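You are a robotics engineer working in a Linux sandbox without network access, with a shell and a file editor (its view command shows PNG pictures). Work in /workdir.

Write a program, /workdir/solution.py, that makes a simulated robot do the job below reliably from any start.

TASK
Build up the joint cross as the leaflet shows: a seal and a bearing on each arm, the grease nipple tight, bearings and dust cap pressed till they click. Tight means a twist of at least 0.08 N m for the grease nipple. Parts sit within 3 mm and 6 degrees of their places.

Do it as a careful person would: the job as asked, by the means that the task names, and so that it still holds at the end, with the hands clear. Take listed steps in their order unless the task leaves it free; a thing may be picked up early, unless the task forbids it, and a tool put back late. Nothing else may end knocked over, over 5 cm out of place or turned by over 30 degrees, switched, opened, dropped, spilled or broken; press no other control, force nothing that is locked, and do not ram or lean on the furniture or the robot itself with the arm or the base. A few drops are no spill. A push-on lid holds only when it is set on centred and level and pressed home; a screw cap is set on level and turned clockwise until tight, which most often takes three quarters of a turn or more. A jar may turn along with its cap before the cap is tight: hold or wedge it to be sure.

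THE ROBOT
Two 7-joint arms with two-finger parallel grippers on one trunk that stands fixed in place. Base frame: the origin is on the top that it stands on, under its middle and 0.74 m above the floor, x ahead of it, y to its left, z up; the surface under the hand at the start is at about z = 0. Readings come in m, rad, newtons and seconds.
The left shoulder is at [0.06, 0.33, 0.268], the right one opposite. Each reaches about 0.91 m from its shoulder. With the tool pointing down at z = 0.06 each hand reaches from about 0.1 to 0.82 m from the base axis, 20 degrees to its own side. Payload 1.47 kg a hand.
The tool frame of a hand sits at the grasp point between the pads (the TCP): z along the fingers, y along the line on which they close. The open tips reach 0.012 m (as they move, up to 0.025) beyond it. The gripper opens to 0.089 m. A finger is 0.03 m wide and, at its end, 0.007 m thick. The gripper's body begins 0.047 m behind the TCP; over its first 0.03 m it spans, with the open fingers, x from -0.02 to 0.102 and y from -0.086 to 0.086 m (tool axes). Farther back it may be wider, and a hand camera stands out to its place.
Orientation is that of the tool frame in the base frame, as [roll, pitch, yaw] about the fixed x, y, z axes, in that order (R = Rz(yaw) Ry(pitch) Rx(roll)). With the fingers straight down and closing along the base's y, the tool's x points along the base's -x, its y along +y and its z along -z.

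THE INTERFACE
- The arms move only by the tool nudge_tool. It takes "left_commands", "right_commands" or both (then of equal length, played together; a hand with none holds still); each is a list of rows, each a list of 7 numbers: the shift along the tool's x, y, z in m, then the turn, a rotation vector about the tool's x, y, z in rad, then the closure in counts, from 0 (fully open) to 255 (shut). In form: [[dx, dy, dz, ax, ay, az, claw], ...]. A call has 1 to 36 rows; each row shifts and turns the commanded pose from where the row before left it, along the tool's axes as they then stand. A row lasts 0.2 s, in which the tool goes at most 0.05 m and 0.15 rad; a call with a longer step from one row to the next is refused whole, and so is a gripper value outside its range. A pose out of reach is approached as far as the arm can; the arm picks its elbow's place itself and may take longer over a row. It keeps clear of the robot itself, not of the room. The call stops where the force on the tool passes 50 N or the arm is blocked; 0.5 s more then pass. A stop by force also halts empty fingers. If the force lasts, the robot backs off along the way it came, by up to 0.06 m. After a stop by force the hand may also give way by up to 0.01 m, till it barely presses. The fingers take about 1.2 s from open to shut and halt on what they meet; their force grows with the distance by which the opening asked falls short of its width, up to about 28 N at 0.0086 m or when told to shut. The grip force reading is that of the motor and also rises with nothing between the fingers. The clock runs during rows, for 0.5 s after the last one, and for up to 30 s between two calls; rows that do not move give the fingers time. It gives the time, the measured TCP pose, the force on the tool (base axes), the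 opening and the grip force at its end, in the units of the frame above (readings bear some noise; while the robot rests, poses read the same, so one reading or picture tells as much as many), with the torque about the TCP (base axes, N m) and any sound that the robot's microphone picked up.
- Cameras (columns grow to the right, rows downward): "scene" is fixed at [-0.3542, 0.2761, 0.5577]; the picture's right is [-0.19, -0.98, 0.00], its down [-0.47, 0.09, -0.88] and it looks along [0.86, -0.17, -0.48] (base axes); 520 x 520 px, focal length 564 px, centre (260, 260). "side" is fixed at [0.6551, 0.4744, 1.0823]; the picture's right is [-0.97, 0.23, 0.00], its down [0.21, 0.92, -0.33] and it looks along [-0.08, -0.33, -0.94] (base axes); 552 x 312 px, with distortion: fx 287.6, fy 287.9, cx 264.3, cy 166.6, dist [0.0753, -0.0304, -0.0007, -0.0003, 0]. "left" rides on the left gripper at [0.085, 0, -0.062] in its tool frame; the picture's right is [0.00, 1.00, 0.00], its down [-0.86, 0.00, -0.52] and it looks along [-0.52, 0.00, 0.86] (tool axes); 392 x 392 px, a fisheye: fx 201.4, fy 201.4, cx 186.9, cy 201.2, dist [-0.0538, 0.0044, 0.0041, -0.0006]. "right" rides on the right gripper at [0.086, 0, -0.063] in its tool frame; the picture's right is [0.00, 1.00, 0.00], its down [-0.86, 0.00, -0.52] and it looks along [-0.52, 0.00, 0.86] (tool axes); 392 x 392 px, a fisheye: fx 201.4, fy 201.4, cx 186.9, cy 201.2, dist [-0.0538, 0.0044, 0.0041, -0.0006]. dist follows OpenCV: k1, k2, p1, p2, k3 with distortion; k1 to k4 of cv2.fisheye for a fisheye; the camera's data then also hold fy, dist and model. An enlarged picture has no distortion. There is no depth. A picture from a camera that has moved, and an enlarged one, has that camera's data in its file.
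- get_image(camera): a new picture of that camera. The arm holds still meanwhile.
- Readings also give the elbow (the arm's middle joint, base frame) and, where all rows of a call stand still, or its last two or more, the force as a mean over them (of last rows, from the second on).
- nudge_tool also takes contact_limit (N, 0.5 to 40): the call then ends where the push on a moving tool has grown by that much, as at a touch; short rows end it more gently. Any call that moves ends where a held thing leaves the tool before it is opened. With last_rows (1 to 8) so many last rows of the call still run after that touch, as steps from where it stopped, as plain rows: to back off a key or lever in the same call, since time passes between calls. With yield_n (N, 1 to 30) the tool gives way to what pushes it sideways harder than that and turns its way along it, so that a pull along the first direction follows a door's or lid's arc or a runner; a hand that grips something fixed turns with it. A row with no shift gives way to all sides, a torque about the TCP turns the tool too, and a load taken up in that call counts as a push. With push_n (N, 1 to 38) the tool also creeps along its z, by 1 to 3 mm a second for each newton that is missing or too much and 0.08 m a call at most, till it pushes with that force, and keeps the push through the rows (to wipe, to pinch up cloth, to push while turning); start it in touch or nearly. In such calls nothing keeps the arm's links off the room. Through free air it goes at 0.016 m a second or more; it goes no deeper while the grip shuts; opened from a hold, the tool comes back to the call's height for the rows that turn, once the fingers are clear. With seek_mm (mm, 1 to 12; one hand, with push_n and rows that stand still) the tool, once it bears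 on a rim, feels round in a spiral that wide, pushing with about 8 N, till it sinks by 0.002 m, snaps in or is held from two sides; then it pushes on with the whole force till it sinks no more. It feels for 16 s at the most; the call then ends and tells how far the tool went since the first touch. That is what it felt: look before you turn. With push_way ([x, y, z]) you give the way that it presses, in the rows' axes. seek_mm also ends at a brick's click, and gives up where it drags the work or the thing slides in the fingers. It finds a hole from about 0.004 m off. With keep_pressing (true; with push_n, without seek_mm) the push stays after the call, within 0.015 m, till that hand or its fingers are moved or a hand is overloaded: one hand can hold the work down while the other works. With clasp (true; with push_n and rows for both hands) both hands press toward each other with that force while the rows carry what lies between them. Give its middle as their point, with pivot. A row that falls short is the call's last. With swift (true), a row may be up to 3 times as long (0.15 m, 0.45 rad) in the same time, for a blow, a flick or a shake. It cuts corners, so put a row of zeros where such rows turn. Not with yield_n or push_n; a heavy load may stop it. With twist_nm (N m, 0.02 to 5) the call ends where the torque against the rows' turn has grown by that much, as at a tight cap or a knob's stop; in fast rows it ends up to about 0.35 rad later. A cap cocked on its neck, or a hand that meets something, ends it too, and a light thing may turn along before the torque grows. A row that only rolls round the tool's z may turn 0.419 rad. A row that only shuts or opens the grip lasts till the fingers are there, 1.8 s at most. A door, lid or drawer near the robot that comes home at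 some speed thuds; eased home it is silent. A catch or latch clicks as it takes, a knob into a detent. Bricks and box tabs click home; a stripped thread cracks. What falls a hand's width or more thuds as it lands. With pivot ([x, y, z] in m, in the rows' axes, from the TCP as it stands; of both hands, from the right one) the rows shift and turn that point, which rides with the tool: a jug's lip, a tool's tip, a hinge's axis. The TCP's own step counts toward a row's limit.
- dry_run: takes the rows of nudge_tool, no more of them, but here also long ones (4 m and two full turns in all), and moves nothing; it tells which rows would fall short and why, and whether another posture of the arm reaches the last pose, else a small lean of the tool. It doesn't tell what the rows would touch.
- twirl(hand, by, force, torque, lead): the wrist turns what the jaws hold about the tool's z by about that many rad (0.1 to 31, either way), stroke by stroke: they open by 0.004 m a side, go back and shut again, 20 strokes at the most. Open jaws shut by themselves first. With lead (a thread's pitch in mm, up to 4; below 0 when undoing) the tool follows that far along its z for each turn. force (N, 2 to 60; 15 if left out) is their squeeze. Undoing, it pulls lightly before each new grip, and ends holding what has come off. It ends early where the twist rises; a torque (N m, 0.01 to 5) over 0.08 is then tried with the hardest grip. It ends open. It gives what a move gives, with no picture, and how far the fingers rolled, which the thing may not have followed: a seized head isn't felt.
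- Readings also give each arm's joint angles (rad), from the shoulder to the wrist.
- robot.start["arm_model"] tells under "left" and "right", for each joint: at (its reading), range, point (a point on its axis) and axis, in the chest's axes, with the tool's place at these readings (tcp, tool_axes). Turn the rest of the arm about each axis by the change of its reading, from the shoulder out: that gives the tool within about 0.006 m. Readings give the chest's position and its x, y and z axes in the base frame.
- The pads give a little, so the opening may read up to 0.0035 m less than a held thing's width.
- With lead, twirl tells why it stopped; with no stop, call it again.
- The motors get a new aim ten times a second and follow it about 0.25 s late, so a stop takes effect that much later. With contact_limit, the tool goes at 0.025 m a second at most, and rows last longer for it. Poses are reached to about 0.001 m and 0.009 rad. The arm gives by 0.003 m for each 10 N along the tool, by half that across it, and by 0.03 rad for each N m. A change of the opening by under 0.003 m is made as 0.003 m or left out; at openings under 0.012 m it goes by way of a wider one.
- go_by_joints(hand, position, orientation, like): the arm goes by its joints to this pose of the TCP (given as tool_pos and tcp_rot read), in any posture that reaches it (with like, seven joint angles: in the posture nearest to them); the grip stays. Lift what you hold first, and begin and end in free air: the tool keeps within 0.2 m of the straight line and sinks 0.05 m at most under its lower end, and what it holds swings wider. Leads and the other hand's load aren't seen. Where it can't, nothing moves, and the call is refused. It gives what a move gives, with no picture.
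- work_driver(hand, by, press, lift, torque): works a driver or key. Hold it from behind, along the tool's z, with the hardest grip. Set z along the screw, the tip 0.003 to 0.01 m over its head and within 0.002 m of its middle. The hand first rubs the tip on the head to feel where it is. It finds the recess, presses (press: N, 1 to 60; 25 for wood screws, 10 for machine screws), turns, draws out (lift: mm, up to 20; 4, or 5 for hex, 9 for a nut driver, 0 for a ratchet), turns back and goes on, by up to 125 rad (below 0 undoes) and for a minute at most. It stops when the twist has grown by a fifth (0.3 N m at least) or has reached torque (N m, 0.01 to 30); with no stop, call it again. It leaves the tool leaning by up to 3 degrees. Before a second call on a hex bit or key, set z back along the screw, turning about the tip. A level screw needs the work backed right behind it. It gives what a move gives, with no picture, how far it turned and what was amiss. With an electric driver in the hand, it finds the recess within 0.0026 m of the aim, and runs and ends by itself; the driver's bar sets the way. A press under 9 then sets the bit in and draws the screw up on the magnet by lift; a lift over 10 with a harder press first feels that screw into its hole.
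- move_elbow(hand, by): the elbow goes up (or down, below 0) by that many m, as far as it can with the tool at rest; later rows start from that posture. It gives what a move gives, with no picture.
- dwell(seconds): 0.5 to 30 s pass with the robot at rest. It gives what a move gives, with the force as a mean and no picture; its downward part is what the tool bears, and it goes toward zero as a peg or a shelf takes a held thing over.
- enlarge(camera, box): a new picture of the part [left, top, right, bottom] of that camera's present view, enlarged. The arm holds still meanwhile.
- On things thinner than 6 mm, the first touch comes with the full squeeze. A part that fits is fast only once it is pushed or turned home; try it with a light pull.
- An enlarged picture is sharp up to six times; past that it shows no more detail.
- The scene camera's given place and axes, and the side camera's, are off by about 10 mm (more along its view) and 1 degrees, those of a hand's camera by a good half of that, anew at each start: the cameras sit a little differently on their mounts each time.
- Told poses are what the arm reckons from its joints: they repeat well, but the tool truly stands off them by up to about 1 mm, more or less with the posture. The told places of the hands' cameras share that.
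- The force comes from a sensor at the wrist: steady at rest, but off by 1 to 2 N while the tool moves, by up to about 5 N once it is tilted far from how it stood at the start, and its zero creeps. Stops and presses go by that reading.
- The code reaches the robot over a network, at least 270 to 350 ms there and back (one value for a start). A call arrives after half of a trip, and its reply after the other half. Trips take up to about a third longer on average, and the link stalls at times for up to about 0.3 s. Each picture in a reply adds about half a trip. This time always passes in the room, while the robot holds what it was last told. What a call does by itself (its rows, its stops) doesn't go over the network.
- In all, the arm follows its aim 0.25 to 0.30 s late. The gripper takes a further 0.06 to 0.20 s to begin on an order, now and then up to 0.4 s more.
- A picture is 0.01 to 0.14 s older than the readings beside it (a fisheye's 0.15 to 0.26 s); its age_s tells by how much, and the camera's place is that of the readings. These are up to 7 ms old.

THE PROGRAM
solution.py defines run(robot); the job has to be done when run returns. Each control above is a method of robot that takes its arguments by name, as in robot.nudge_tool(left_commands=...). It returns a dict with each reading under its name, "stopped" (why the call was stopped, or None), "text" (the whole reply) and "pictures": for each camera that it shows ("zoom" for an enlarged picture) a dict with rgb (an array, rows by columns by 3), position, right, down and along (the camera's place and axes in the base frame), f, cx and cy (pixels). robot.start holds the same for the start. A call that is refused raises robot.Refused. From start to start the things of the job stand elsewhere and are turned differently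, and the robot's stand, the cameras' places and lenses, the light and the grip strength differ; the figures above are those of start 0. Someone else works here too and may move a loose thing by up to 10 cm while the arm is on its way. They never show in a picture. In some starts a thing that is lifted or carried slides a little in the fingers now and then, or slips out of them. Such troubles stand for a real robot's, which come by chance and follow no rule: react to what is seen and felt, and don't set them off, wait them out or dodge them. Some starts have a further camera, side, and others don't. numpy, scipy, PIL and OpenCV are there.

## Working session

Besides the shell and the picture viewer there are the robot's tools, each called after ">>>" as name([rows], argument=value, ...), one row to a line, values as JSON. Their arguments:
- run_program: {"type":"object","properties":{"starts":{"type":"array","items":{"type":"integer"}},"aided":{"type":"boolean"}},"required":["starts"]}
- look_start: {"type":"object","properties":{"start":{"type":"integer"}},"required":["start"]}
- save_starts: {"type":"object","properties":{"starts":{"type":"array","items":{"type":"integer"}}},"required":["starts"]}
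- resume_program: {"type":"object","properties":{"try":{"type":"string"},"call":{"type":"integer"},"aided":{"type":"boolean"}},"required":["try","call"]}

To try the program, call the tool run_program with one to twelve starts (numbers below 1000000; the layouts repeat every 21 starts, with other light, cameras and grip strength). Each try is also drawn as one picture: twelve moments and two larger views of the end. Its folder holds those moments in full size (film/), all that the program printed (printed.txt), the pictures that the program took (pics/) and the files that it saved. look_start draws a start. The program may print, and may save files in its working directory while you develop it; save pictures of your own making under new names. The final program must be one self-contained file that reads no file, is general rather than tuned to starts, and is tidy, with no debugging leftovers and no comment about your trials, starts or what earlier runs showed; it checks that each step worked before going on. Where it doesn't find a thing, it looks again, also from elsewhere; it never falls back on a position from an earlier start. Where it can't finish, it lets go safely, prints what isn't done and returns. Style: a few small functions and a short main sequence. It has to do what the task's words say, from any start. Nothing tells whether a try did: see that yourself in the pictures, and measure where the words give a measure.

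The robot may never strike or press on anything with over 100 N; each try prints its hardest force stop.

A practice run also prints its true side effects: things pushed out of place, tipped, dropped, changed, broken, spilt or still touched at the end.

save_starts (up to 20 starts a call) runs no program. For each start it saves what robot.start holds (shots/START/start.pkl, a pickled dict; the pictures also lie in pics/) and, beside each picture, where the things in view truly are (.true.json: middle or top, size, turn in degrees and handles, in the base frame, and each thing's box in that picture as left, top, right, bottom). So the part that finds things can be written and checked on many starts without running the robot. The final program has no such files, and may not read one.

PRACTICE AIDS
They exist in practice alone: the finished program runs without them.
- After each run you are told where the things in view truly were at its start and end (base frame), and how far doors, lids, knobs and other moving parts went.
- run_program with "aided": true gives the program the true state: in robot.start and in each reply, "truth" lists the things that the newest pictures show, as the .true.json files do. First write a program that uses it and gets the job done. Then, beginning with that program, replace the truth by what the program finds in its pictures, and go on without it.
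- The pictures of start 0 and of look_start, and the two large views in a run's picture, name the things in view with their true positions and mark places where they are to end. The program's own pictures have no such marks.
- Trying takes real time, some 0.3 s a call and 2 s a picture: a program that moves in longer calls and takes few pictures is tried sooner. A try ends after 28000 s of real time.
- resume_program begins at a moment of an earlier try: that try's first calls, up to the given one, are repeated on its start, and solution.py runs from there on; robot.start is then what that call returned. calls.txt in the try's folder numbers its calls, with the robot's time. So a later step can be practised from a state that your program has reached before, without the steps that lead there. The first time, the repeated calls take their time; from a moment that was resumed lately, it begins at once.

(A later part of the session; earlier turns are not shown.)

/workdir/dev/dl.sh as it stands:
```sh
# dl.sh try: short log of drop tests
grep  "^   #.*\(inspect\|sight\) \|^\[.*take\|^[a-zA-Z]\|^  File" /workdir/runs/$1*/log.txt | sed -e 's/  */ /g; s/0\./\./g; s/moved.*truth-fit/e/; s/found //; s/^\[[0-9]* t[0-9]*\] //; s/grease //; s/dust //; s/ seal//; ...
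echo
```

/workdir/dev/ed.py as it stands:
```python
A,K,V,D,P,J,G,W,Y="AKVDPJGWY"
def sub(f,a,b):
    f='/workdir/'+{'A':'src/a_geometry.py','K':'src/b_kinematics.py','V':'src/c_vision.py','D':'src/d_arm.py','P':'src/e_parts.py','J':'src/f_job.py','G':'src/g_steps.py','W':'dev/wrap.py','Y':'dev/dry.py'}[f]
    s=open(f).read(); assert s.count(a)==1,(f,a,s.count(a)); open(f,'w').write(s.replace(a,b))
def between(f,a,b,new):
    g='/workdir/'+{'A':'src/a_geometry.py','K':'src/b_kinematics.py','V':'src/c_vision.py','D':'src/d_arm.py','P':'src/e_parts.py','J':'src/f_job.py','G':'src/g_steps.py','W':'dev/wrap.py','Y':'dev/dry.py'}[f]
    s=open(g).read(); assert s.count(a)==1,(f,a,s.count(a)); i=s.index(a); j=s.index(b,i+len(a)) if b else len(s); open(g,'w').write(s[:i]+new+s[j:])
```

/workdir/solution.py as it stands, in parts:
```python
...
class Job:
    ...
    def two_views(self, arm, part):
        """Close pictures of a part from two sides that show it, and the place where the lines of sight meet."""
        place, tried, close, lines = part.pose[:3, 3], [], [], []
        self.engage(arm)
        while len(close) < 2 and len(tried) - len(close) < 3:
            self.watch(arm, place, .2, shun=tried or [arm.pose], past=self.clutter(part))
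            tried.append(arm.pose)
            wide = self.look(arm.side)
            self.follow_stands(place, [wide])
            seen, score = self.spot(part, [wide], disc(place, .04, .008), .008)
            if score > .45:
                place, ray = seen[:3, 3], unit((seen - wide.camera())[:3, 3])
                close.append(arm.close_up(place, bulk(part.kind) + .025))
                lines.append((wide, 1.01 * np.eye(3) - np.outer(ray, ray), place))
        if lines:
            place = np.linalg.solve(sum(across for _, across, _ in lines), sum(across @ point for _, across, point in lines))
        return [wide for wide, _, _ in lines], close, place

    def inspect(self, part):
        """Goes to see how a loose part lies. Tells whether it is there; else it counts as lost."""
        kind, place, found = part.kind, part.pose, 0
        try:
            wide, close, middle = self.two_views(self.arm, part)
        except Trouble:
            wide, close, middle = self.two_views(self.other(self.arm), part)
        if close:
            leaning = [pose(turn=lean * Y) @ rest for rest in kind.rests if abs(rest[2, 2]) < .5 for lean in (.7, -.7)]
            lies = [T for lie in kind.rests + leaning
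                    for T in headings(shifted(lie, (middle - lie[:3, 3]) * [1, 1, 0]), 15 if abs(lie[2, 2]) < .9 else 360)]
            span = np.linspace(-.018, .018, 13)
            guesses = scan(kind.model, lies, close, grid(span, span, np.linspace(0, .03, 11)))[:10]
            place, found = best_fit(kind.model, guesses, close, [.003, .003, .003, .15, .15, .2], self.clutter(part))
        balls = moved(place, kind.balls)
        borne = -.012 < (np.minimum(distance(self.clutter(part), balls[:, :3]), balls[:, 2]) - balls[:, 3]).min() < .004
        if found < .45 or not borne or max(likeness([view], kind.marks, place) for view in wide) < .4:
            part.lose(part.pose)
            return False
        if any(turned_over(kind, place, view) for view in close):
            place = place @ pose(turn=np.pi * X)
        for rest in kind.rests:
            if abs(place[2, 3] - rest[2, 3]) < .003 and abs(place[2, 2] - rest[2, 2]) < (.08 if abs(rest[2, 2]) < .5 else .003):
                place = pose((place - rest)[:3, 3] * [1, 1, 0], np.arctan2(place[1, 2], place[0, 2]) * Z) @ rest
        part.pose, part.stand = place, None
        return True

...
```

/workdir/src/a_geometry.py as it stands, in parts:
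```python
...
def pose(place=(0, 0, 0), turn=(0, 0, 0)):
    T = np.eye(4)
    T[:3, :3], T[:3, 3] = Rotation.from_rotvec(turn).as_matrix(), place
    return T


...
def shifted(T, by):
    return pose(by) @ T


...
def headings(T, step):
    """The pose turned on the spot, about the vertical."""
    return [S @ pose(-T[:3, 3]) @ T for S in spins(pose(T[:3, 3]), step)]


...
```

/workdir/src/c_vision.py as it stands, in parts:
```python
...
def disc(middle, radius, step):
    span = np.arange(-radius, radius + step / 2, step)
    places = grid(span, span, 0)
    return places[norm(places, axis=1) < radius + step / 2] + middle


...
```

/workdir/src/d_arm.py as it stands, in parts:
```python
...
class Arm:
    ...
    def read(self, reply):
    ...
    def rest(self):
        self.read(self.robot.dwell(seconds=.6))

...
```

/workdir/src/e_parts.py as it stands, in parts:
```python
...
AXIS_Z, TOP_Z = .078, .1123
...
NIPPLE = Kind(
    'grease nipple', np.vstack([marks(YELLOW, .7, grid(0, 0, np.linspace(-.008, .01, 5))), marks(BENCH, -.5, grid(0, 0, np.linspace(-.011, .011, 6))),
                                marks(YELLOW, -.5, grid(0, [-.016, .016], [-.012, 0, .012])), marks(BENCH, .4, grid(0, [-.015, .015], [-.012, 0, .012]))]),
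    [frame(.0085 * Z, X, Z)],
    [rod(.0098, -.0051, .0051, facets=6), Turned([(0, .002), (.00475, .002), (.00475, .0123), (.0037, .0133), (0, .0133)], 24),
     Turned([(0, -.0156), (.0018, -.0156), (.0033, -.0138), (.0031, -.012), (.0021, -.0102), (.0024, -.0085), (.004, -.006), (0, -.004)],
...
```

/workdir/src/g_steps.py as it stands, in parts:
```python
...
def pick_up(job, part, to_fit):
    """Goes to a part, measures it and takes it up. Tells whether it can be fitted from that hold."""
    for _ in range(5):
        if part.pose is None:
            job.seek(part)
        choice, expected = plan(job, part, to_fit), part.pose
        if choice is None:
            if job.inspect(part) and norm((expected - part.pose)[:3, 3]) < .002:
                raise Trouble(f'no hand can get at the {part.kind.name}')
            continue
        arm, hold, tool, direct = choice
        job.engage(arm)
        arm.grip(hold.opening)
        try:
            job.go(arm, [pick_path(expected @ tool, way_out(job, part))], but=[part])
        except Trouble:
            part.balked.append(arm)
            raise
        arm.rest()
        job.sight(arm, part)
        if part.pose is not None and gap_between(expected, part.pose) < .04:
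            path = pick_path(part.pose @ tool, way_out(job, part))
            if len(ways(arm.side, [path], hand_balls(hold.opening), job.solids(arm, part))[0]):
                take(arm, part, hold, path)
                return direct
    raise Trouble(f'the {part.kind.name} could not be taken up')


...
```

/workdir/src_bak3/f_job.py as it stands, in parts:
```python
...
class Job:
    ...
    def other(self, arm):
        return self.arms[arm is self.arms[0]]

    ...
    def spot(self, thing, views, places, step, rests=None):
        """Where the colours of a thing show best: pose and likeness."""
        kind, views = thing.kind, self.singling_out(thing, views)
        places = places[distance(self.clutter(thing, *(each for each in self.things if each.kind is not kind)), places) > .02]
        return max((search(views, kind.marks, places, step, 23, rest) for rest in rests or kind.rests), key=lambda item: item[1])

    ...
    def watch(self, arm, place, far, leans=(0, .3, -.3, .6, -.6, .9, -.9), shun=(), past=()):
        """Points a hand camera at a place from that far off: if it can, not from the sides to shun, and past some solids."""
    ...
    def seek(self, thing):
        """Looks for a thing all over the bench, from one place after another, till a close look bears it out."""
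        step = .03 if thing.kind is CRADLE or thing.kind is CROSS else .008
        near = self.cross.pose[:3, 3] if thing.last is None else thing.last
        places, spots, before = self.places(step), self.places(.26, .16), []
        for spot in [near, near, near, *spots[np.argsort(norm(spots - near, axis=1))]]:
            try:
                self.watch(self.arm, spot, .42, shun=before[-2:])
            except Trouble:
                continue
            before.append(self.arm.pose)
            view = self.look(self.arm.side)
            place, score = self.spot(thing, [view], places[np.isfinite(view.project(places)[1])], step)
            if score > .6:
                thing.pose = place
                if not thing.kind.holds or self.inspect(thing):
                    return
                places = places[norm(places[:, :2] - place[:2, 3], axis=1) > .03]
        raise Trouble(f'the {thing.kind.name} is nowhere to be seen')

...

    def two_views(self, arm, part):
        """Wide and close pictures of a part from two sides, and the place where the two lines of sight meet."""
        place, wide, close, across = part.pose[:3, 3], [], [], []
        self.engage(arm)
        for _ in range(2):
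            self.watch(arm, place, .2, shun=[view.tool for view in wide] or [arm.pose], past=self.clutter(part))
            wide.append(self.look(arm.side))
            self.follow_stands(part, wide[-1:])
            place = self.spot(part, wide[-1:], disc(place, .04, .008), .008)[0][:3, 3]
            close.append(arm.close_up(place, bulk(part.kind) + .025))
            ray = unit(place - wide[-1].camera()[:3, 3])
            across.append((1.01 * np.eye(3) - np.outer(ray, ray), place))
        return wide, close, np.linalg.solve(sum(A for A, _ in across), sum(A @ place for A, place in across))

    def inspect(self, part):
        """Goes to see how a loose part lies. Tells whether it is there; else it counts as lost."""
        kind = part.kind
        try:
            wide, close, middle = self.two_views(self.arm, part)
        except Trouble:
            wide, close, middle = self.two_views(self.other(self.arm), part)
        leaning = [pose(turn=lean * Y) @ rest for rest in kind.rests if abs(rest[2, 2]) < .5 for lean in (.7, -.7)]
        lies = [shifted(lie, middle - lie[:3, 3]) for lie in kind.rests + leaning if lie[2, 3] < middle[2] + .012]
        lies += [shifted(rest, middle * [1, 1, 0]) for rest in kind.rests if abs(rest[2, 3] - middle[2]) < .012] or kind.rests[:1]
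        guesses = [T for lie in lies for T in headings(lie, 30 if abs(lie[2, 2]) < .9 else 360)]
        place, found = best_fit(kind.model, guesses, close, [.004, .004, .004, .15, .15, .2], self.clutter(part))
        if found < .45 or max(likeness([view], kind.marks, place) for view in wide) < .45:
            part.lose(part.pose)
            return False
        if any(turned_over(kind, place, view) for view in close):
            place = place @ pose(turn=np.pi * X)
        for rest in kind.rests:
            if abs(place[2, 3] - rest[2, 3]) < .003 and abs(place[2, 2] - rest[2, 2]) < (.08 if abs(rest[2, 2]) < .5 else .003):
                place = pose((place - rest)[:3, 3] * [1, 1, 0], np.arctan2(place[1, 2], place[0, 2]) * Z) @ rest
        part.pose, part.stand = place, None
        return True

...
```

```bash
cd /workdir; for s in 44 46 48 54; do echo "== $s"; sh dev/dl.sh 025_start$s 900 | sed 's/ \[[^]]*\] e / /g; s/take \(left\|right\)/T/g; s/ hold//g; s/ tilt//g; s/inspect/I/g; s/RESULT/=/g; s/nipple/n/g; s/fake move \([a-z]*\) [^|]*/mv \1/; s/the [a-z]* *is nowhere to be seen/nowhere/g; s/no hand can get at the *[a-z]*/nohand/g' | cut -c1-330; done
```

```text
== 44
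DROP mv n| #18 I n .82 [-1. -.8 1. ]|T n 2 0|T n 0 5|= n 0 True 62
DROP n .52 [.32 .04 .17]| #36 I n .77 [1.4 .6 .5]|T n 0 5|= n 1 True 29
DROP mv cradle|T 0 0|= 0 True 17
DROP .37 [.4 .05 .13]| #53 I .68 [ .8 -.6 .9]|T 1 47|T 0 0|= 1 True 51
DROP fake moveer [.080 .127 . ] [-.014 .119 . ]|T cap 0 0|= cap 0 True 19
DROP cap 1.03 [.27 .04 .15]|nowhere|nowhere|nowhere|nowhere|= cap 1 False 161
DROP mv cradle|T 0 0|= 0 True 17
DROP .45 [ .4 -. .13]| #107 I .21 [ 4.7 -7.1 -2.5]| #112 I .37 [ 9.8 -41.7 -14. ]| #115 I .70 [ .8 -.1 .7]|T 0 24|T 0 0|= 1 True 66
DROP .97 [ .34 -.03 .14]| #127 I .84 [ .5 -.4 . ]|T 0 14|= 2 True 23|END calls 546 t 1054.0 cpu 125|

== 46
DROP mv n| #6 I n .84 [-1. .9 .8]|T n 2 22|T n 0 5|= n 0 True 61
DROP n .36 [ .55 -.26 .06]| #14 I n .80 [1.2 .4 1.1]|T n 0 5|= n 1 True 23
DROP mv cradle|T 0 0|= 0 True 17
DROP .54 [ .52 -.13 .13]| #31 I .53 [ 17.6 -19.2 -52.3]|nowhere| #44 I .53 [ .9 -.1 2.9]| #47 sight .46 [ .2 -.2 2.9]|T 1 57|T 0 0|= 1 True 118
DROP fake moveer [ .779 -.207 . ] [ .851 -.268 . ]| #55 sight cap .16 [32.6 29.5 .5]| #62 I cap .91 [.2 .1 .4]|T cap 0 23|= cap 0 True 28
DROP cap .11 [ .78 -.17 .12]| #72 I cap .72 [-.6 .5 -.1]|T cap 1 7|T cap 0 44|= cap 1 True 46
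DROP cap .23 [ .51 -.18 .07]| #82 I cap .87 [ .2 .7 -. ]|T cap 0 44|= cap 2 True 23
DROP mv cradle|T 0 0|= 0 True 17
DROP .69 [.52 .01 .14]| #93 I .80 [-.7 -.3 .5]|T 0 24|T 0 27|= 1 True 49
DROP 1.04 [.7 .03 .08]| #99 I .81 [.4 .1 .1]|T 0 22|= 2 True 22|the is held the wrong way round|END calls 533 t 964.2 cpu 99|

== 48
DROP mv n| #18 I n .73 [-1.7 .6 .8]|T n 2 0|T n 0 5|= n 0 True 55
DROP n .21 [ .46 -.51 .05]| #30 I n .81 [ .2 -.6 .4]|T n 0 5|= n 1 True 23
DROP mv cradle|T 0 0|= 0 True 19
DROP .80 [ .38 -.17 .14]| #45 I .61 [-1.4 -. -1.2]|T 1 19|T 0 0|= 1 True 51|the cannot be carried on
DROP fake moveer [ .546 -.464 . ] [ .454 -.439 . ]| #51 sight cap .25 [ 4.3 -6.9 .5]| #58 I cap .78 [-.8 -.5 .9]|T cap 0 0|= cap 0 True 28
DROP cap .53 [ .5 -.35 .18]| #64 I cap .91 [-.2 .8 .7]|T cap 0 44|= cap 1 True 27
DROP cap 1.06 [ .41 -.26 .15]|nowhere|nowhere|nowhere|nowhere|= cap 2 False 189
DROP mv cradle|T 0 0|= 0 True 15
DROP 1.08 [ .52 -.26 .08]| #94 I .56 [-2.6 -.3 2.4]| #95 sight .54 [-1.1 -.3 2.4]|T 0 18|the did not get to its place| #97 sight .40 [ 2.3 16.6 -15.8]| #100 I .76 [-.5 -.1 1. ]|T 0 22| #103 sight .40 [ -6.4 7.7 -15.8]| #106 I .74 [-1.4 .1 .6]|T 0 22| #109 sight .33 [ 6.6 23.8 -15.8]| #112 I .75 [-.9 -.6 .9]|T 0 22| #115 sight .3
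DROP .23 [ .58 -.25 .15]| #125 I .67 [-1.4 -.2 .3]|T 0 22|= 2 True 21|END calls 769 t 1481.0 cpu 203|

== 54
DROP mv n|T n 0 5|= n 0 True 17
DROP n .66 [ .28 -.34 .18]|nowhere|nowhere|nowhere|nowhere|= n 1 False 260
DROP mv cradle|T 0 15|= 0 True 17
DROP .65 [ .37 -.33 .16]| #58 I .85 [ . .3 -.4]|T 0 15|= 1 True 27
DROP fake moveer [ .330 -.556 . ] [ .425 -.544 . ]|T cap 0 0|= cap 0 True 18
DROP cap .27 [ .34 -.5 .15]| #74 I cap .97 [.2 .5 .6]|T cap 0 0|the fingers missed the cap|T cap 0 0|= cap 1 True 39
DROP cap .35 [ .31 -.45 .13]| #90 I cap .90 [.7 .1 .1]|T cap 0 0|= cap 2 True 23
DROP mv cradle|T 0 0|= 0 True 19
DROP .91 [ .33 -.39 .14]| #103 I .79 [.4 .2 .2]|T 0 24|the could not be taken up|T 0 0|= 1 True 80
DROP .50 [ .37 -.22 .12]| #115 I .77 [-.4 .6 .2]|T 0 22|T 0 0|= 2 True 49|END calls 661 t 1249.8 cpu 117|
```

```bash
cd /workdir && export OMP_NUM_THREADS=1 && python - <<'EOF'
exec(open('/workdir/dev/ed.py').read())
sub(J,"""            try:
                self.watch(self.arm, spot, .42, shun=before[-2:])
""","""            if k == 3 and thing.kind is NIPPLE:
                thing.pose, thing.stand = self.cross.pose @ pose(TOP_Z * Z) @ NIPPLE.rests[0], self.cross
                if self.inspect(thing, TOP_Z):
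                    return
            try:
                self.watch(self.arm, spot, .42, shun=before[-2:])
""")
sub(J,"def two_views(self, arm, part):","def two_views(self, arm, part, rests):")
sub(J,"seen, score = self.spot(part, [wide], disc(place, .04, .008), .008)","seen, score = self.spot(part, [wide], disc(place, .04, .008), .008, rests)")
between(J,"    def inspect(self, part):","            span = np.linspace",'''    def inspect(self, part, level=0):
        """Goes to see how a loose part lies, at or a little above this level. Tells whether it is there; else it counts as lost."""
        kind, place, found = part.kind, part.pose, 0
        rests = [shifted(rest, level * Z) for rest in kind.rests]
        try:
            wide, close, middle = self.two_views(self.arm, part, rests)
        except Trouble:
            wide, close, middle = self.two_views(self.other(self.arm), part, rests)
        if close:
            leaning = [rest @ pose(turn=lean * Y) for rest in rests if abs(rest[2, 2]) < .5 for lean in (.7, -.7, 1.57, -1.57)]
            lies = [T for lie in rests + leaning for T in headings(shifted(lie, middle * [1, 1, 0]), 15 if abs(lie[2, 2]) < .9 else 360)]
''')
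sub(G,"            if job.inspect(part) and norm(","            if job.inspect(part, TOP_Z * (expected[2, 3] > TOP_Z)) and norm(")
EOF
grep -n "span = np.linspace" -A14 src/f_job.py | cut -c1-170
```

```text
276:            span = np.linspace(-.018, .018, 13)
277-            guesses = scan(kind.model, lies, close, grid(span, span, np.linspace(0, .03, 11)))[:10]
278-            place, found = best_fit(kind.model, guesses, close, [.003, .003, .003, .15, .15, .2], self.clutter(part))
279-        balls = moved(place, kind.balls)
280-        borne = -.012 < (np.minimum(distance(self.clutter(part), balls[:, :3]), balls[:, 2]) - balls[:, 3]).min() < .004
281-        if found < .45 or not borne or max(likeness([view], kind.marks, place) for view in wide) < .4:
282-            part.lose(part.pose)
283-            return False
284-        if any(turned_over(kind, place, view) for view in close):
285-            place = place @ pose(turn=np.pi * X)
286-        for rest in kind.rests:
287-            if abs(place[2, 3] - rest[2, 3]) < .003 and abs(place[2, 2] - rest[2, 2]) < (.08 if abs(rest[2, 2]) < .5 else .003):
288-                place = pose((place - rest)[:3, 3] * [1, 1, 0], np.arctan2(place[1, 2], place[0, 2]) * Z) @ rest
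289-        part.pose, part.stand = place, None
290-        return True
```

```bash
cd /workdir && ls && wc -l src/*.py && cat dev/dry.py && cat dev/ed.py
```

```text
dev
pics
runs
shots
solution.py
src
src_bak1
src_bak2
src_bak3
start0
  107 src/a_geometry.py
  166 src/b_kinematics.py
  269 src/c_vision.py
  110 src/d_arm.py
  134 src/e_parts.py
  304 src/f_job.py
  389 src/g_steps.py
 1479 total
exec(open('/workdir/dev/lib.py').read())
import traceback
class Fake:
    class Refused(Exception): pass
    def __init__(s,n):
        s.start=load(n); s.q={h:np.array(s.start[h+'_joint angles']) for h in MIRROR}; s.w={h:OPEN for h in MIRROR}; s.calls=0; s.low=9; s.job=None; s.notes=[]
    def reply(s,**k):
        r={'stopped':None,'text':'','heard':'',**k}; s.calls+=1
        for h,q in s.q.items():
            T=tool_poses(h,q)[0]; r.update({h+'_tool_pos':T[:3,3],h+'_tcp_rot':Rotation.from_matrix(T[:3,:3]).as_euler('xyz'),h+'_joint angles':q,h+'_grip_width':s.w[h],h+'_wrist_force':[0,0,0],h+'_wrist_torque':[0,0,0],h+'_grip_force':0})
        return r
    def check(s,h,qs):
        arm=[a for a in s.job.arms if a.side==h][0]; g=clearance(h,np.array(qs),arm.hand(),s.job.solids(arm))[:,0].min(); s.low=min(s.low,g) if s.calls>3 else 9
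    def nudge_tool(s,**k):
        for h in MIRROR:
            rows=k.get(h+'_commands',[])
            if not rows: continue
            assert len(rows)<=36
            T=tool_poses(h,s.q[h])[0]
            for row in rows:
                assert norm(row[:3])<=.05 and norm(row[3:6])<=.15, row
                T=T@pose(row[:3],row[3:6])
            q,ok=reach(h,T[None],[s.q[h]]); s.q[h]=q[0]; s.w[h]=max(OPEN*(1-row[6]/255),s.hw); s.check(h,q)
            if not ok[0]: s.notes.append('OUT')
        return s.reply()
    hw=0
    def go_by_joints(s,hand,position,orientation,like): s.check(hand,np.linspace(s.q[hand],like,8)); s.q[hand]=np.array(like); return s.reply()
    def dwell(s,**k): return s.reply()
    def twirl(s,hand,**k):
        q=np.tile(s.q[hand],(24,1)); q[:,6]=np.linspace(-3,3,24); arm=s.job.arm
        s.notes.append('twirl%d'%(1000*clearance(hand,q,hand_balls(.03),s.job.solids(arm,*s.job.of_kind(NIPPLE)))[:,1].min())); return s.reply(stopped='twist')
    def enlarge(s,camera,**k): return {'pictures':{'zoom':s.start['pictures'][camera]}}
    def get_image(s,camera): return {'pictures':{camera:s.start['pictures'][camera]}}
def true_pose(s,kind,near=None):
    th=things(s); nm={'seal':'red seal','bearing':'needle bearing','grease nipple':'grease nipple','dust cap':'yellow dust cap','holder':'yellow dust cap','cradle':'bearing cradle'}[kind.name]
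    c=[t for t in th if t['name']==nm]
    t=c[0] if near is None else min(c,key=lambda t:norm(t['centre']-near)); a=np.radians(t['yaw'])
    if kind is HOLDER: return pose(np.multiply(t['centre'],[1,1,0]),(a-np.pi/2)*Z)@pose(-.024*X)
    if kind is CRADLE:
        t=max(c,key=lambda t:min([norm(np.array(t['centre'])[:2]-k.pose[:2,3]) for k in F.job.of_kind(CRADLE) if k.pose is not None]+[9])); T=pose(np.multiply(t['centre'],[1,1,0]),np.radians(t['yaw'])*Z)
        se=[np.array(u['centre']) for u in th if u['name']=='red seal']
        return min(spins(T,180),key=lambda T:min(norm(carry(T,SLOTS['seal'][0][None,:3,3])[0]-u) for u in se))
    if kind is CAP: return frame([*t['centre'][:2],.0335],-Z,X)
    return frame([*t['centre'][:2],{'seal':.037,'bearing':.0378,'grease nipple':.0085}[kind.name]],heading(a-np.pi/2),Z)
fit=lambda model,T,*a,**k:(T,np.eye(4),1)
best_fit=lambda model,g,*a,**k:(g[0],1)
Job.track=lambda *a:True
def _seek(job,thing): job.watch(job.arm,job.cross.pose[:3,3],.42,shun=[job.arm.pose]); thing.pose=true_pose(S,thing.kind)
Job.seek=_seek
View.tinted=lambda s,c:s
Job.inspect=lambda job,part:True
turned_over=lambda *a:False
def _sight(job,arm,part):
    arm.close_up(part.pose[:3,3],.04)
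    if not getattr(part,'taken',0): part.pose=true_pose(S,part.kind,part.pose[:3,3])
Job.sight=_sight
_take,_let=take,let_go
def take(arm,part,hold,tool):
    F.notes.append('%s%s%d/%d'%(arm.side[0].upper(),part.kind.name[0],[h is hold for h in part.kind.holds].index(True),np.degrees(tilt(tool[2])))); part.taken=1
    g=arm.grip
    def gg(w): F.hw=hold.width*(w==0); g(w)
    arm.grip=gg
    try: _take(arm,part,hold,tool)
    finally: del arm.grip
def let_go(arm): F.hw=0; F.notes[-1]+='>%d'%np.degrees(tilt(arm.pose)); _let(arm)
def short_of_seat(job,part): part.fast=True; part.pose=job.cross.pose@part.kind.joint.seats[part.seat]; job.arm.close_up(part.pose[:3,3],.04); return 0
_init=Job.__init__
def _i(s,r): _init(s,r); r.job=s
Job.__init__=_i
if __name__=='__main__':
  for S in map(int,sys.argv[1:]):
    F=Fake(S); t=time.time()
    try: run(F)
    except Exception: traceback.print_exc()
    print(S,'t%d calls %d low %.3f'%(time.time()-t,F.calls,F.low),' '.join(F.notes),flush=True)
A,K,V,D,P,J,G,W,Y="AKVDPJGWY"
def sub(f,a,b):
    f='/workdir/'+{'A':'src/a_geometry.py','K':'src/b_kinematics.py','V':'src/c_vision.py','D':'src/d_arm.py','P':'src/e_parts.py','J':'src/f_job.py','G':'src/g_steps.py','W':'dev/wrap.py','Y':'dev/dry.py'}[f]
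    s=open(f).read(); assert s.count(a)==1,(f,a,s.count(a)); open(f,'w').write(s.replace(a,b))
def between(f,a,b,new):
    g='/workdir/'+{'A':'src/a_geometry.py','K':'src/b_kinematics.py','V':'src/c_vision.py','D':'src/d_arm.py','P':'src/e_parts.py','J':'src/f_job.py','G':'src/g_steps.py','W':'dev/wrap.py','Y':'dev/dry.py'}[f]
    s=open(g).read(); assert s.count(a)==1,(f,a,s.count(a)); i=s.index(a); j=s.index(b,i+len(a)) if b else len(s); open(g,'w').write(s[:i]+new+s[j:])
```

```bash
cd /workdir && cat src/f_job.py
```

```text
# ---------------------------------------------------------------- the room, and finding things in it

def turned_over(kind, place, view):
    """Whether a view shows a bearing the other way round than this pose has it. Its needles are of brass."""
    def warmth(*radii):
        pixels = view.project(carry(place, np.vstack([loop(radius, .0134 * np.sign(facing)) for radius in radii])))[0]
        red, _, blue = view.light[tuple(np.clip(pixels, 0, view.size - 1).astype(int).T[::-1])].T
        return np.median(np.log(red / blue))

    facing = unit((view.camera() - place)[:3, 3]) @ place[:3, 2]
    return kind is BEARING and abs(facing) > .3 and (warmth(.012, .018, .023) > warmth(.028) + .13) != (facing > 0)


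class Thing:
    """A thing where it was last seen (None while held or lost). It may ride on a stand or be in a seat.

    `last` is the place where it was lost, `balked` lists the arms that found no way to it, and `handy`
    tells that it has been set down to be taken up anew.
    """

    def __init__(self, kind, place=None, stand=None):
        self.kind, self.pose, self.stand, self.last = kind, place, stand, None
        self.seat, self.failures, self.balked = None, 0, []
        self.fast = self.done = self.handy = False

    def lose(self, place):
        self.pose = self.stand = self.seat = None
        self.fast, self.handy, self.last = False, False, place[:3, 3] * [1, 1, 0]


class Job:
    """The robot with what is known of the bench and the things on it. One arm works at a time."""

    def __init__(self, robot):
        self.robot, self.arms = robot, [Arm(robot, side) for side in MIRROR]
        self.arm = self.bench = self.cross = None
        self.things, self.random = [], np.random.default_rng(0)

    def of_kind(self, kind):
        return [thing for thing in self.things if thing.kind is kind]

    def other(self, arm):
        return self.arms[arm is self.arms[0]]

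    def clutter(self, *but):
        return [item for thing in self.things if thing.pose is not None and thing not in but
                for item in placed(thing.pose, thing.kind.solids)]

    def solids(self, arm, *but, parked=False):
        """All that an arm has to keep off."""
        other = self.other(arm)
        return (MAST + placed(self.bench, WALLS) + self.clutter(*but)
                + [solid(pose(ball[:3]), ball[3] + .015) for ball in other.balls(other.parking if parked else None) if ball[3] > .015])

    def places(self, step, margin=.02):
        return carry(self.bench, grid(np.arange(margin - .7, .7 - margin, step), np.arange(margin - .42, .42 - margin, step), 0))

    def view(self, picture, arm=None):
        view = View(picture, arm)
        view.hide(np.vstack([each.balls() for each in self.arms] + [TRUNK_BALLS]))
        return view

    def look(self, camera):
        arm = next((arm for arm in self.arms if arm.side == camera), None)
        return self.view(self.robot.get_image(camera=camera)['pictures'][camera], arm)

    def singling_out(self, thing, views):
        """The views with the other known things covered."""
        cover = [moved(each.pose, each.kind.balls) for each in self.things if each.pose is not None and thing not in (each, each.stand)]
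        return [view.without(np.vstack(cover + [np.zeros((0, 4))])) for view in views]

    def spot(self, thing, views, places, step, rests=None):
        """Where the colours of a thing show best: pose and likeness."""
        kind, views = thing.kind, self.singling_out(thing, views)
        places = places[distance(self.clutter(thing, *(each for each in self.things if each.kind is not kind)), places) > .02]
        return max((search(views, kind.marks, places, step, 23, rest) for rest in rests or kind.rests), key=lambda item: item[1])

    def track(self, thing, views):
        """Follows a thing, with all that rides on it, as far as it may have been moved. Tells whether it shows."""
        old, kind = thing.pose, thing.kind
        new, score = self.spot(thing, views, disc(old[:3, 3], .125, .012 if len(kind.marks) > 60 else .007), .01,
                               [shifted(old, old[:3, 3] * [-1, -1, 0])])
        if score < .45:
            return False
        if score < likeness(self.singling_out(thing, views), kind.marks, old) + .2:
            new = old
        alike = headings(new, 360 if kind is HOLDER else 10 if kind.holds and abs(old[2, 2]) > .5 else 180)
        new = min(alike, key=lambda T: gap_between(T, old))
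        if kind is CRADLE or kind is HOLDER:
            fitted, _, found = max((fit(kind.model, T, views, [.004, .004, 0, 0, 0, .06], self.clutter(thing),
                                        spans=(.008, .006, .004, .003, .002, .0015)) for T in (old, new)), key=lambda item: item[2])
            new = fitted if found > .45 else new if gap_between(old, new) > .025 else old
        self.shift(thing, new)
        return True

    def shift(self, thing, new):
        change = new @ inv(thing.pose)
        for each in self.things:
            if each is thing or each.stand is thing:
                each.pose = change @ each.pose

    # ------------------------------------------------------------ getting about

    def travel(self, arm, q):
        """Takes an arm to a posture through free air. Tells whether a way was found."""
        nodes = route(arm.side, arm.q, q, arm.hand(), self.solids(arm))
        try:
            for node in [] if nodes is None else nodes[1:]:
                arm.swing(node)
        except self.robot.Refused:
            return False
        return nodes is not None

    def go(self, arm, paths, width=None, but=(), costs=0):
        """Takes an arm to the start of the easiest of these paths, and gives that path's index."""
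        index, q, cost = ways(arm.side, paths, hand_balls(arm.width if width is None else width), self.solids(arm, *but))
        cost = cost + (costs + np.zeros(len(paths)))[index] + .08 * norm(q - arm.q, axis=1)
        for _ in range(min(len(cost), 5)):
            best = np.argmin(cost)
            if self.travel(arm, q[best]):
                return index[best]
            cost = cost + 2 * np.exp(-norm(q - q[best], axis=1))
        raise Trouble(f'the {arm.side} arm finds no way')

    def watch(self, arm, place, far, leans=(0, .3, -.3, .6, -.6, .9, -.9), shun=(), past=()):
        """Points a hand camera at a place from that far off: if it can, not from the sides to shun, and past some solids."""
        paths, costs = [], []
        for lean, yaw in product(leans, np.arange(0, 6.2, .52) + self.random.uniform(0, .52)):
            T = frame((0, 0, 0), -Z, heading(yaw)) @ pose(turn=lean * Y)
            camera = T @ arm.mount
            paths.append([shifted(T, place - far * camera[:3, 2] - camera[:3, 3])])
            free = distance(past, place - np.outer(np.arange(.03, .15, .01), camera[:3, 2]), .03).min()
            costs.append(abs(lean - leans[0]) - 60 * free + sum(np.exp(2 * (heading(yaw) @ old[:3, 0] - 1)) for old in shun))
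        self.go(arm, paths, costs=np.array(costs))
        arm.rest()

    def choose_parking(self, arm):
        """A posture well clear of the room, the work and the other arm."""
        q = self.random.uniform([-2.9, -1.2, -.3, .7, -.3, .5, 0], [2.9, .3, .3, 2.7, .3, 1.9, 0], (800, 7)) + arm.q * [0, 0, 0, 0, 0, 0, 1]
        gap = np.minimum(clearance(arm.side, q, arm.hand(), self.solids(arm)).min(1), .04)
        busy = [solid(pose(thing.pose[:3, 3] * [1, 1, 0]), .1, .55) for thing in self.things if thing.kind is not LEAFLET and thing.pose is not None]
        busy.append(solid(pose(carry(MIRROR[self.other(arm).side], SHOULDER[None])[0]), .25))
        middles = arm_balls(arm.side, q, arm.hand()[-6:])[0]
        room = distance(busy, middles, .4).mean(1) + .1 * np.minimum(middles[:, -6:, 2].min(1), .35)
        return q[np.argsort(.012 * norm(q - arm.q, axis=1) - room - 10 * gap)]

    def engage(self, arm):
        """Sets an arm to work, with the other one out of its way."""
        if arm is not self.arm:
            other = self.other(arm)
            if not any(self.travel(other, q) for q in [other.parking, *self.choose_parking(other)[:30:6]]):
                raise Trouble(f'the {other.side} arm cannot make way')
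            other.parking, self.arm = other.q, arm
        if not arm.calibrated:
            self.calibrate(arm)

    # ------------------------------------------------------------ measuring

    def cross_model(self):
        """The edges of the cross with its bearings, and the bulk of the other things."""
        firm = [part for part in self.of_kind(BEARING) if part.done]
        return (CROSS.model + [Turned(BEARING_PROFILE, at=BEARING.joint.seats[part.seat]) for part in firm], self.clutter(self.cross, *firm))

    def calibrate(self, arm):
        """Measures the cross and the hand camera's true place together, from several sides."""
        views, (model, blockers), first = [], self.cross_model(), not self.other(arm).calibrated
        if first:
            self.watch(arm, self.cross.pose[:3, 3], .38)
            if not self.track(self.cross, [self.look(arm.side)]):
                self.seek(self.cross)
        for far, lean in ((.32, 0), (.2, .1), (.28, .6), (.2, -.1), (.24, .35)) * 2:
            cross, arm.mount = self.cross.pose, MOUNT
            self.watch(arm, cross[:3, 3] + .06 * Z, far, (lean, lean + .25, lean - .25), [view.tool for view in views])
            views.append(arm.close_up(cross[:3, 3] + .06 * Z, .125))
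            if len(views) < 5:
                continue
            for seen, spans in (([view.tinted(GREEN) for view in views], (.025, .02, .015, .01, .007, .005)),
                                (views, (.005, .004, .003, .002, .0012, .0007, .0005, .0005))):
                cross, change, found = fit(model, cross, seen, [.01, .01, .001, 0, 0, .05], blockers,
                                           mount_slack=[.006, .006, .01, .015, .015, .015], spans=spans)
                arm.mount = arm.mount @ change
            if found > .55:
                if first:
                    self.cross.pose = shifted(cross, -cross[2, 3] * Z)
                arm.bias, arm.calibrated = (self.cross.pose - cross)[:3, 3], True
                arm.pose, arm.aim = shifted(arm.pose, arm.bias), shifted(arm.aim, arm.bias)
                return
        raise Trouble('the cross cannot be measured')

    def survey(self):
        """Finds the bench with its walls, the leaflet, the cross and the cradles in the first pictures."""
        arms = {arm.side: arm for arm in self.arms}
        views = [self.view(picture, arms.get(camera)) for camera, picture in self.robot.start['pictures'].items()]
        span = np.arange(-.6, .61, .1)
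        self.bench = search(views, BENCH_MARKS, grid(span, span, 0), .1, 35)[0]
        leaflet, self.cross = Thing(LEAFLET), Thing(CROSS)
        self.things += [leaflet, self.cross, Thing(CRADLE), Thing(CRADLE)]
        leaflet.pose = self.spot(leaflet, views, self.places(.05, .1), .05)[0]
        # The wall is on the long side where the leaflet stands, and no camera is behind it.
        across = carry(inv(self.bench), np.array([leaflet.pose[:3, 3]] + [view.camera()[:3, 3] for view in views]))[:, 1]
        if across[0] - (across[1:] - across[1:].clip(-.5, .5)).sum() < 0:
            self.bench = self.bench @ pose(turn=np.pi * Z)
        self.cross.pose = self.spot(self.cross, views, self.places(.03, .08), .03)[0]
        for cradle in self.of_kind(CRADLE):
            place, score = self.spot(cradle, views, self.places(.03, .08), .03)
            cradle.pose = place if score > .55 else None
        for arm in self.arms:
            arm.parking = self.choose_parking(arm)[0]

    def seek(self, thing):
        """Looks for a thing all over the bench, from one place after another, till a close look bears it out."""
        step = .03 if thing.kind is CRADLE or thing.kind is CROSS else .008
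        near = self.cross.pose[:3, 3] if thing.last is None else thing.last
        places, spots, before, decoys = self.places(step), self.places(.26, .16), [], np.zeros((0, 4))
        for k, spot in enumerate([near, near, near, *spots[np.argsort(norm(spots - near, axis=1))]]):
            if k == 3 and thing.kind is NIPPLE:
                thing.pose, thing.stand = self.cross.pose @ pose(TOP_Z * Z) @ NIPPLE.rests[0], self.cross
                if self.inspect(thing, TOP_Z):
                    return
            try:
                self.watch(self.arm, spot, .42, shun=before[-2:])
            except Trouble:
                continue
            before.append(self.arm.pose)
            view = self.look(self.arm.side)
            if thing.last is not None and k < 2:
                self.follow_stands(near, [view], (LEAFLET, CRADLE, HOLDER), .3)
            shown = places[np.isfinite(view.project(places)[1]) & (norm(places - spot, axis=1) < (.2 if k < 2 and thing.last is not None else .8))]
            for _ in range(2):
                place, score = self.spot(thing, [view.without(decoys)], shown, step)
                if score < .6:
                    break
                thing.pose = place
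                if not thing.kind.holds or self.inspect(thing):
                    return
                decoys = np.vstack([decoys, np.r_[place[:3, 3], bulk(thing.kind)]])
        thing.last = near
        raise Trouble(f'the {thing.kind.name} is nowhere to be seen')

    def follow_stands(self, place, views, kinds=(CRADLE, HOLDER), within=.14):
        for stand in sum(map(self.of_kind, kinds), []):
            if norm(stand.pose[:3, 3] - place) < within:
                self.track(stand, views)

    def two_views(self, arm, part, rests):
        """Close pictures of a part from two sides that show it, and the place where the lines of sight meet."""
        place, tried, close, lines = part.pose[:3, 3], [], [], []
        self.engage(arm)
        while len(close) < 2 and len(tried) - len(close) < 3:
            self.watch(arm, place, .2, shun=tried or [arm.pose], past=self.clutter(part))
            tried.append(arm.pose)
            wide = self.look(arm.side)
            self.follow_stands(place, [wide])
            seen, score = self.spot(part, [wide], disc(place, .04, .008), .008, rests)
            if score > .45:
                place, ray = seen[:3, 3], unit((seen - wide.camera())[:3, 3])
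                close.append(arm.close_up(place, bulk(part.kind) + .025))
                lines.append((wide, 1.01 * np.eye(3) - np.outer(ray, ray), place))
        if lines:
            place = np.linalg.solve(sum(across for _, across, _ in lines), sum(across @ point for _, across, point in lines))
        return [wide for wide, _, _ in lines], close, place

    def inspect(self, part, level=0):
        """Goes to see how a loose part lies, at or a little above this level. Tells whether it is there; else it counts as lost."""
        kind, place, found = part.kind, part.pose, 0
        rests = [shifted(rest, level * Z) for rest in kind.rests]
        try:
            wide, close, middle = self.two_views(self.arm, part, rests)
        except Trouble:
            wide, close, middle = self.two_views(self.other(self.arm), part, rests)
        if close:
            leaning = [rest @ pose(turn=lean * Y) for rest in rests if abs(rest[2, 2]) < .5 for lean in (.7, -.7, 1.57, -1.57)]
            lies = [T for lie in rests + leaning for T in headings(shifted(lie, middle * [1, 1, 0]), 15 if abs(lie[2, 2]) < .9 else 360)]
            span = np.linspace(-.018, .018, 13)
            guesses = scan(kind.model, lies, close, grid(span, span, np.linspace(0, .03, 11)))[:10]
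            place, found = best_fit(kind.model, guesses, close, [.003, .003, .003, .15, .15, .2], self.clutter(part))
        balls = moved(place, kind.balls)
        borne = -.012 < (np.minimum(distance(self.clutter(part), balls[:, :3]), balls[:, 2]) - balls[:, 3]).min() < .004
        if found < .45 or not borne or max(likeness([view], kind.marks, place) for view in wide) < .4:
            part.lose(part.pose)
            return False
        if any(turned_over(kind, place, view) for view in close):
            place = place @ pose(turn=np.pi * X)
        for rest in kind.rests:
            if abs(place[2, 3] - rest[2, 3]) < .003 and abs(place[2, 2] - rest[2, 2]) < (.08 if abs(rest[2, 2]) < .5 else .003):
                place = pose((place - rest)[:3, 3] * [1, 1, 0], np.arctan2(place[1, 2], place[0, 2]) * Z) @ rest
        part.pose, part.stand = place, None
        return True

    def sight(self, arm, part):
        """Measures where a loose part now is, from where the hand is. It counts as lost if it doesn't show."""
        wide, old, kind = [self.look(arm.side)], part.pose, part.kind
        self.follow_stands(old[:3, 3], wide)
        if not part.stand:
            self.track(part, wide)
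        view, guesses = arm.close_up(part.pose[:3, 3], bulk(kind) + .022), [part.pose]
        if not part.stand:
            guesses += [old] + scan(kind.model, headings(part.pose, 360 if abs(old[2, 2]) > .5 else 10), [view], disc(0, .016, .002))[:4]
        place, found = best_fit(kind.model, guesses, [view], [.003, .003, 0, 0, 0, .04 if part.stand else .2], self.clutter(part))
        part.pose = frame(place[:3, 3], place[:3, 2], old[:3, 0])
        if found < (.42 if likeness(wide, kind.marks, place) > .3 else .65):
            part.lose(old)
```

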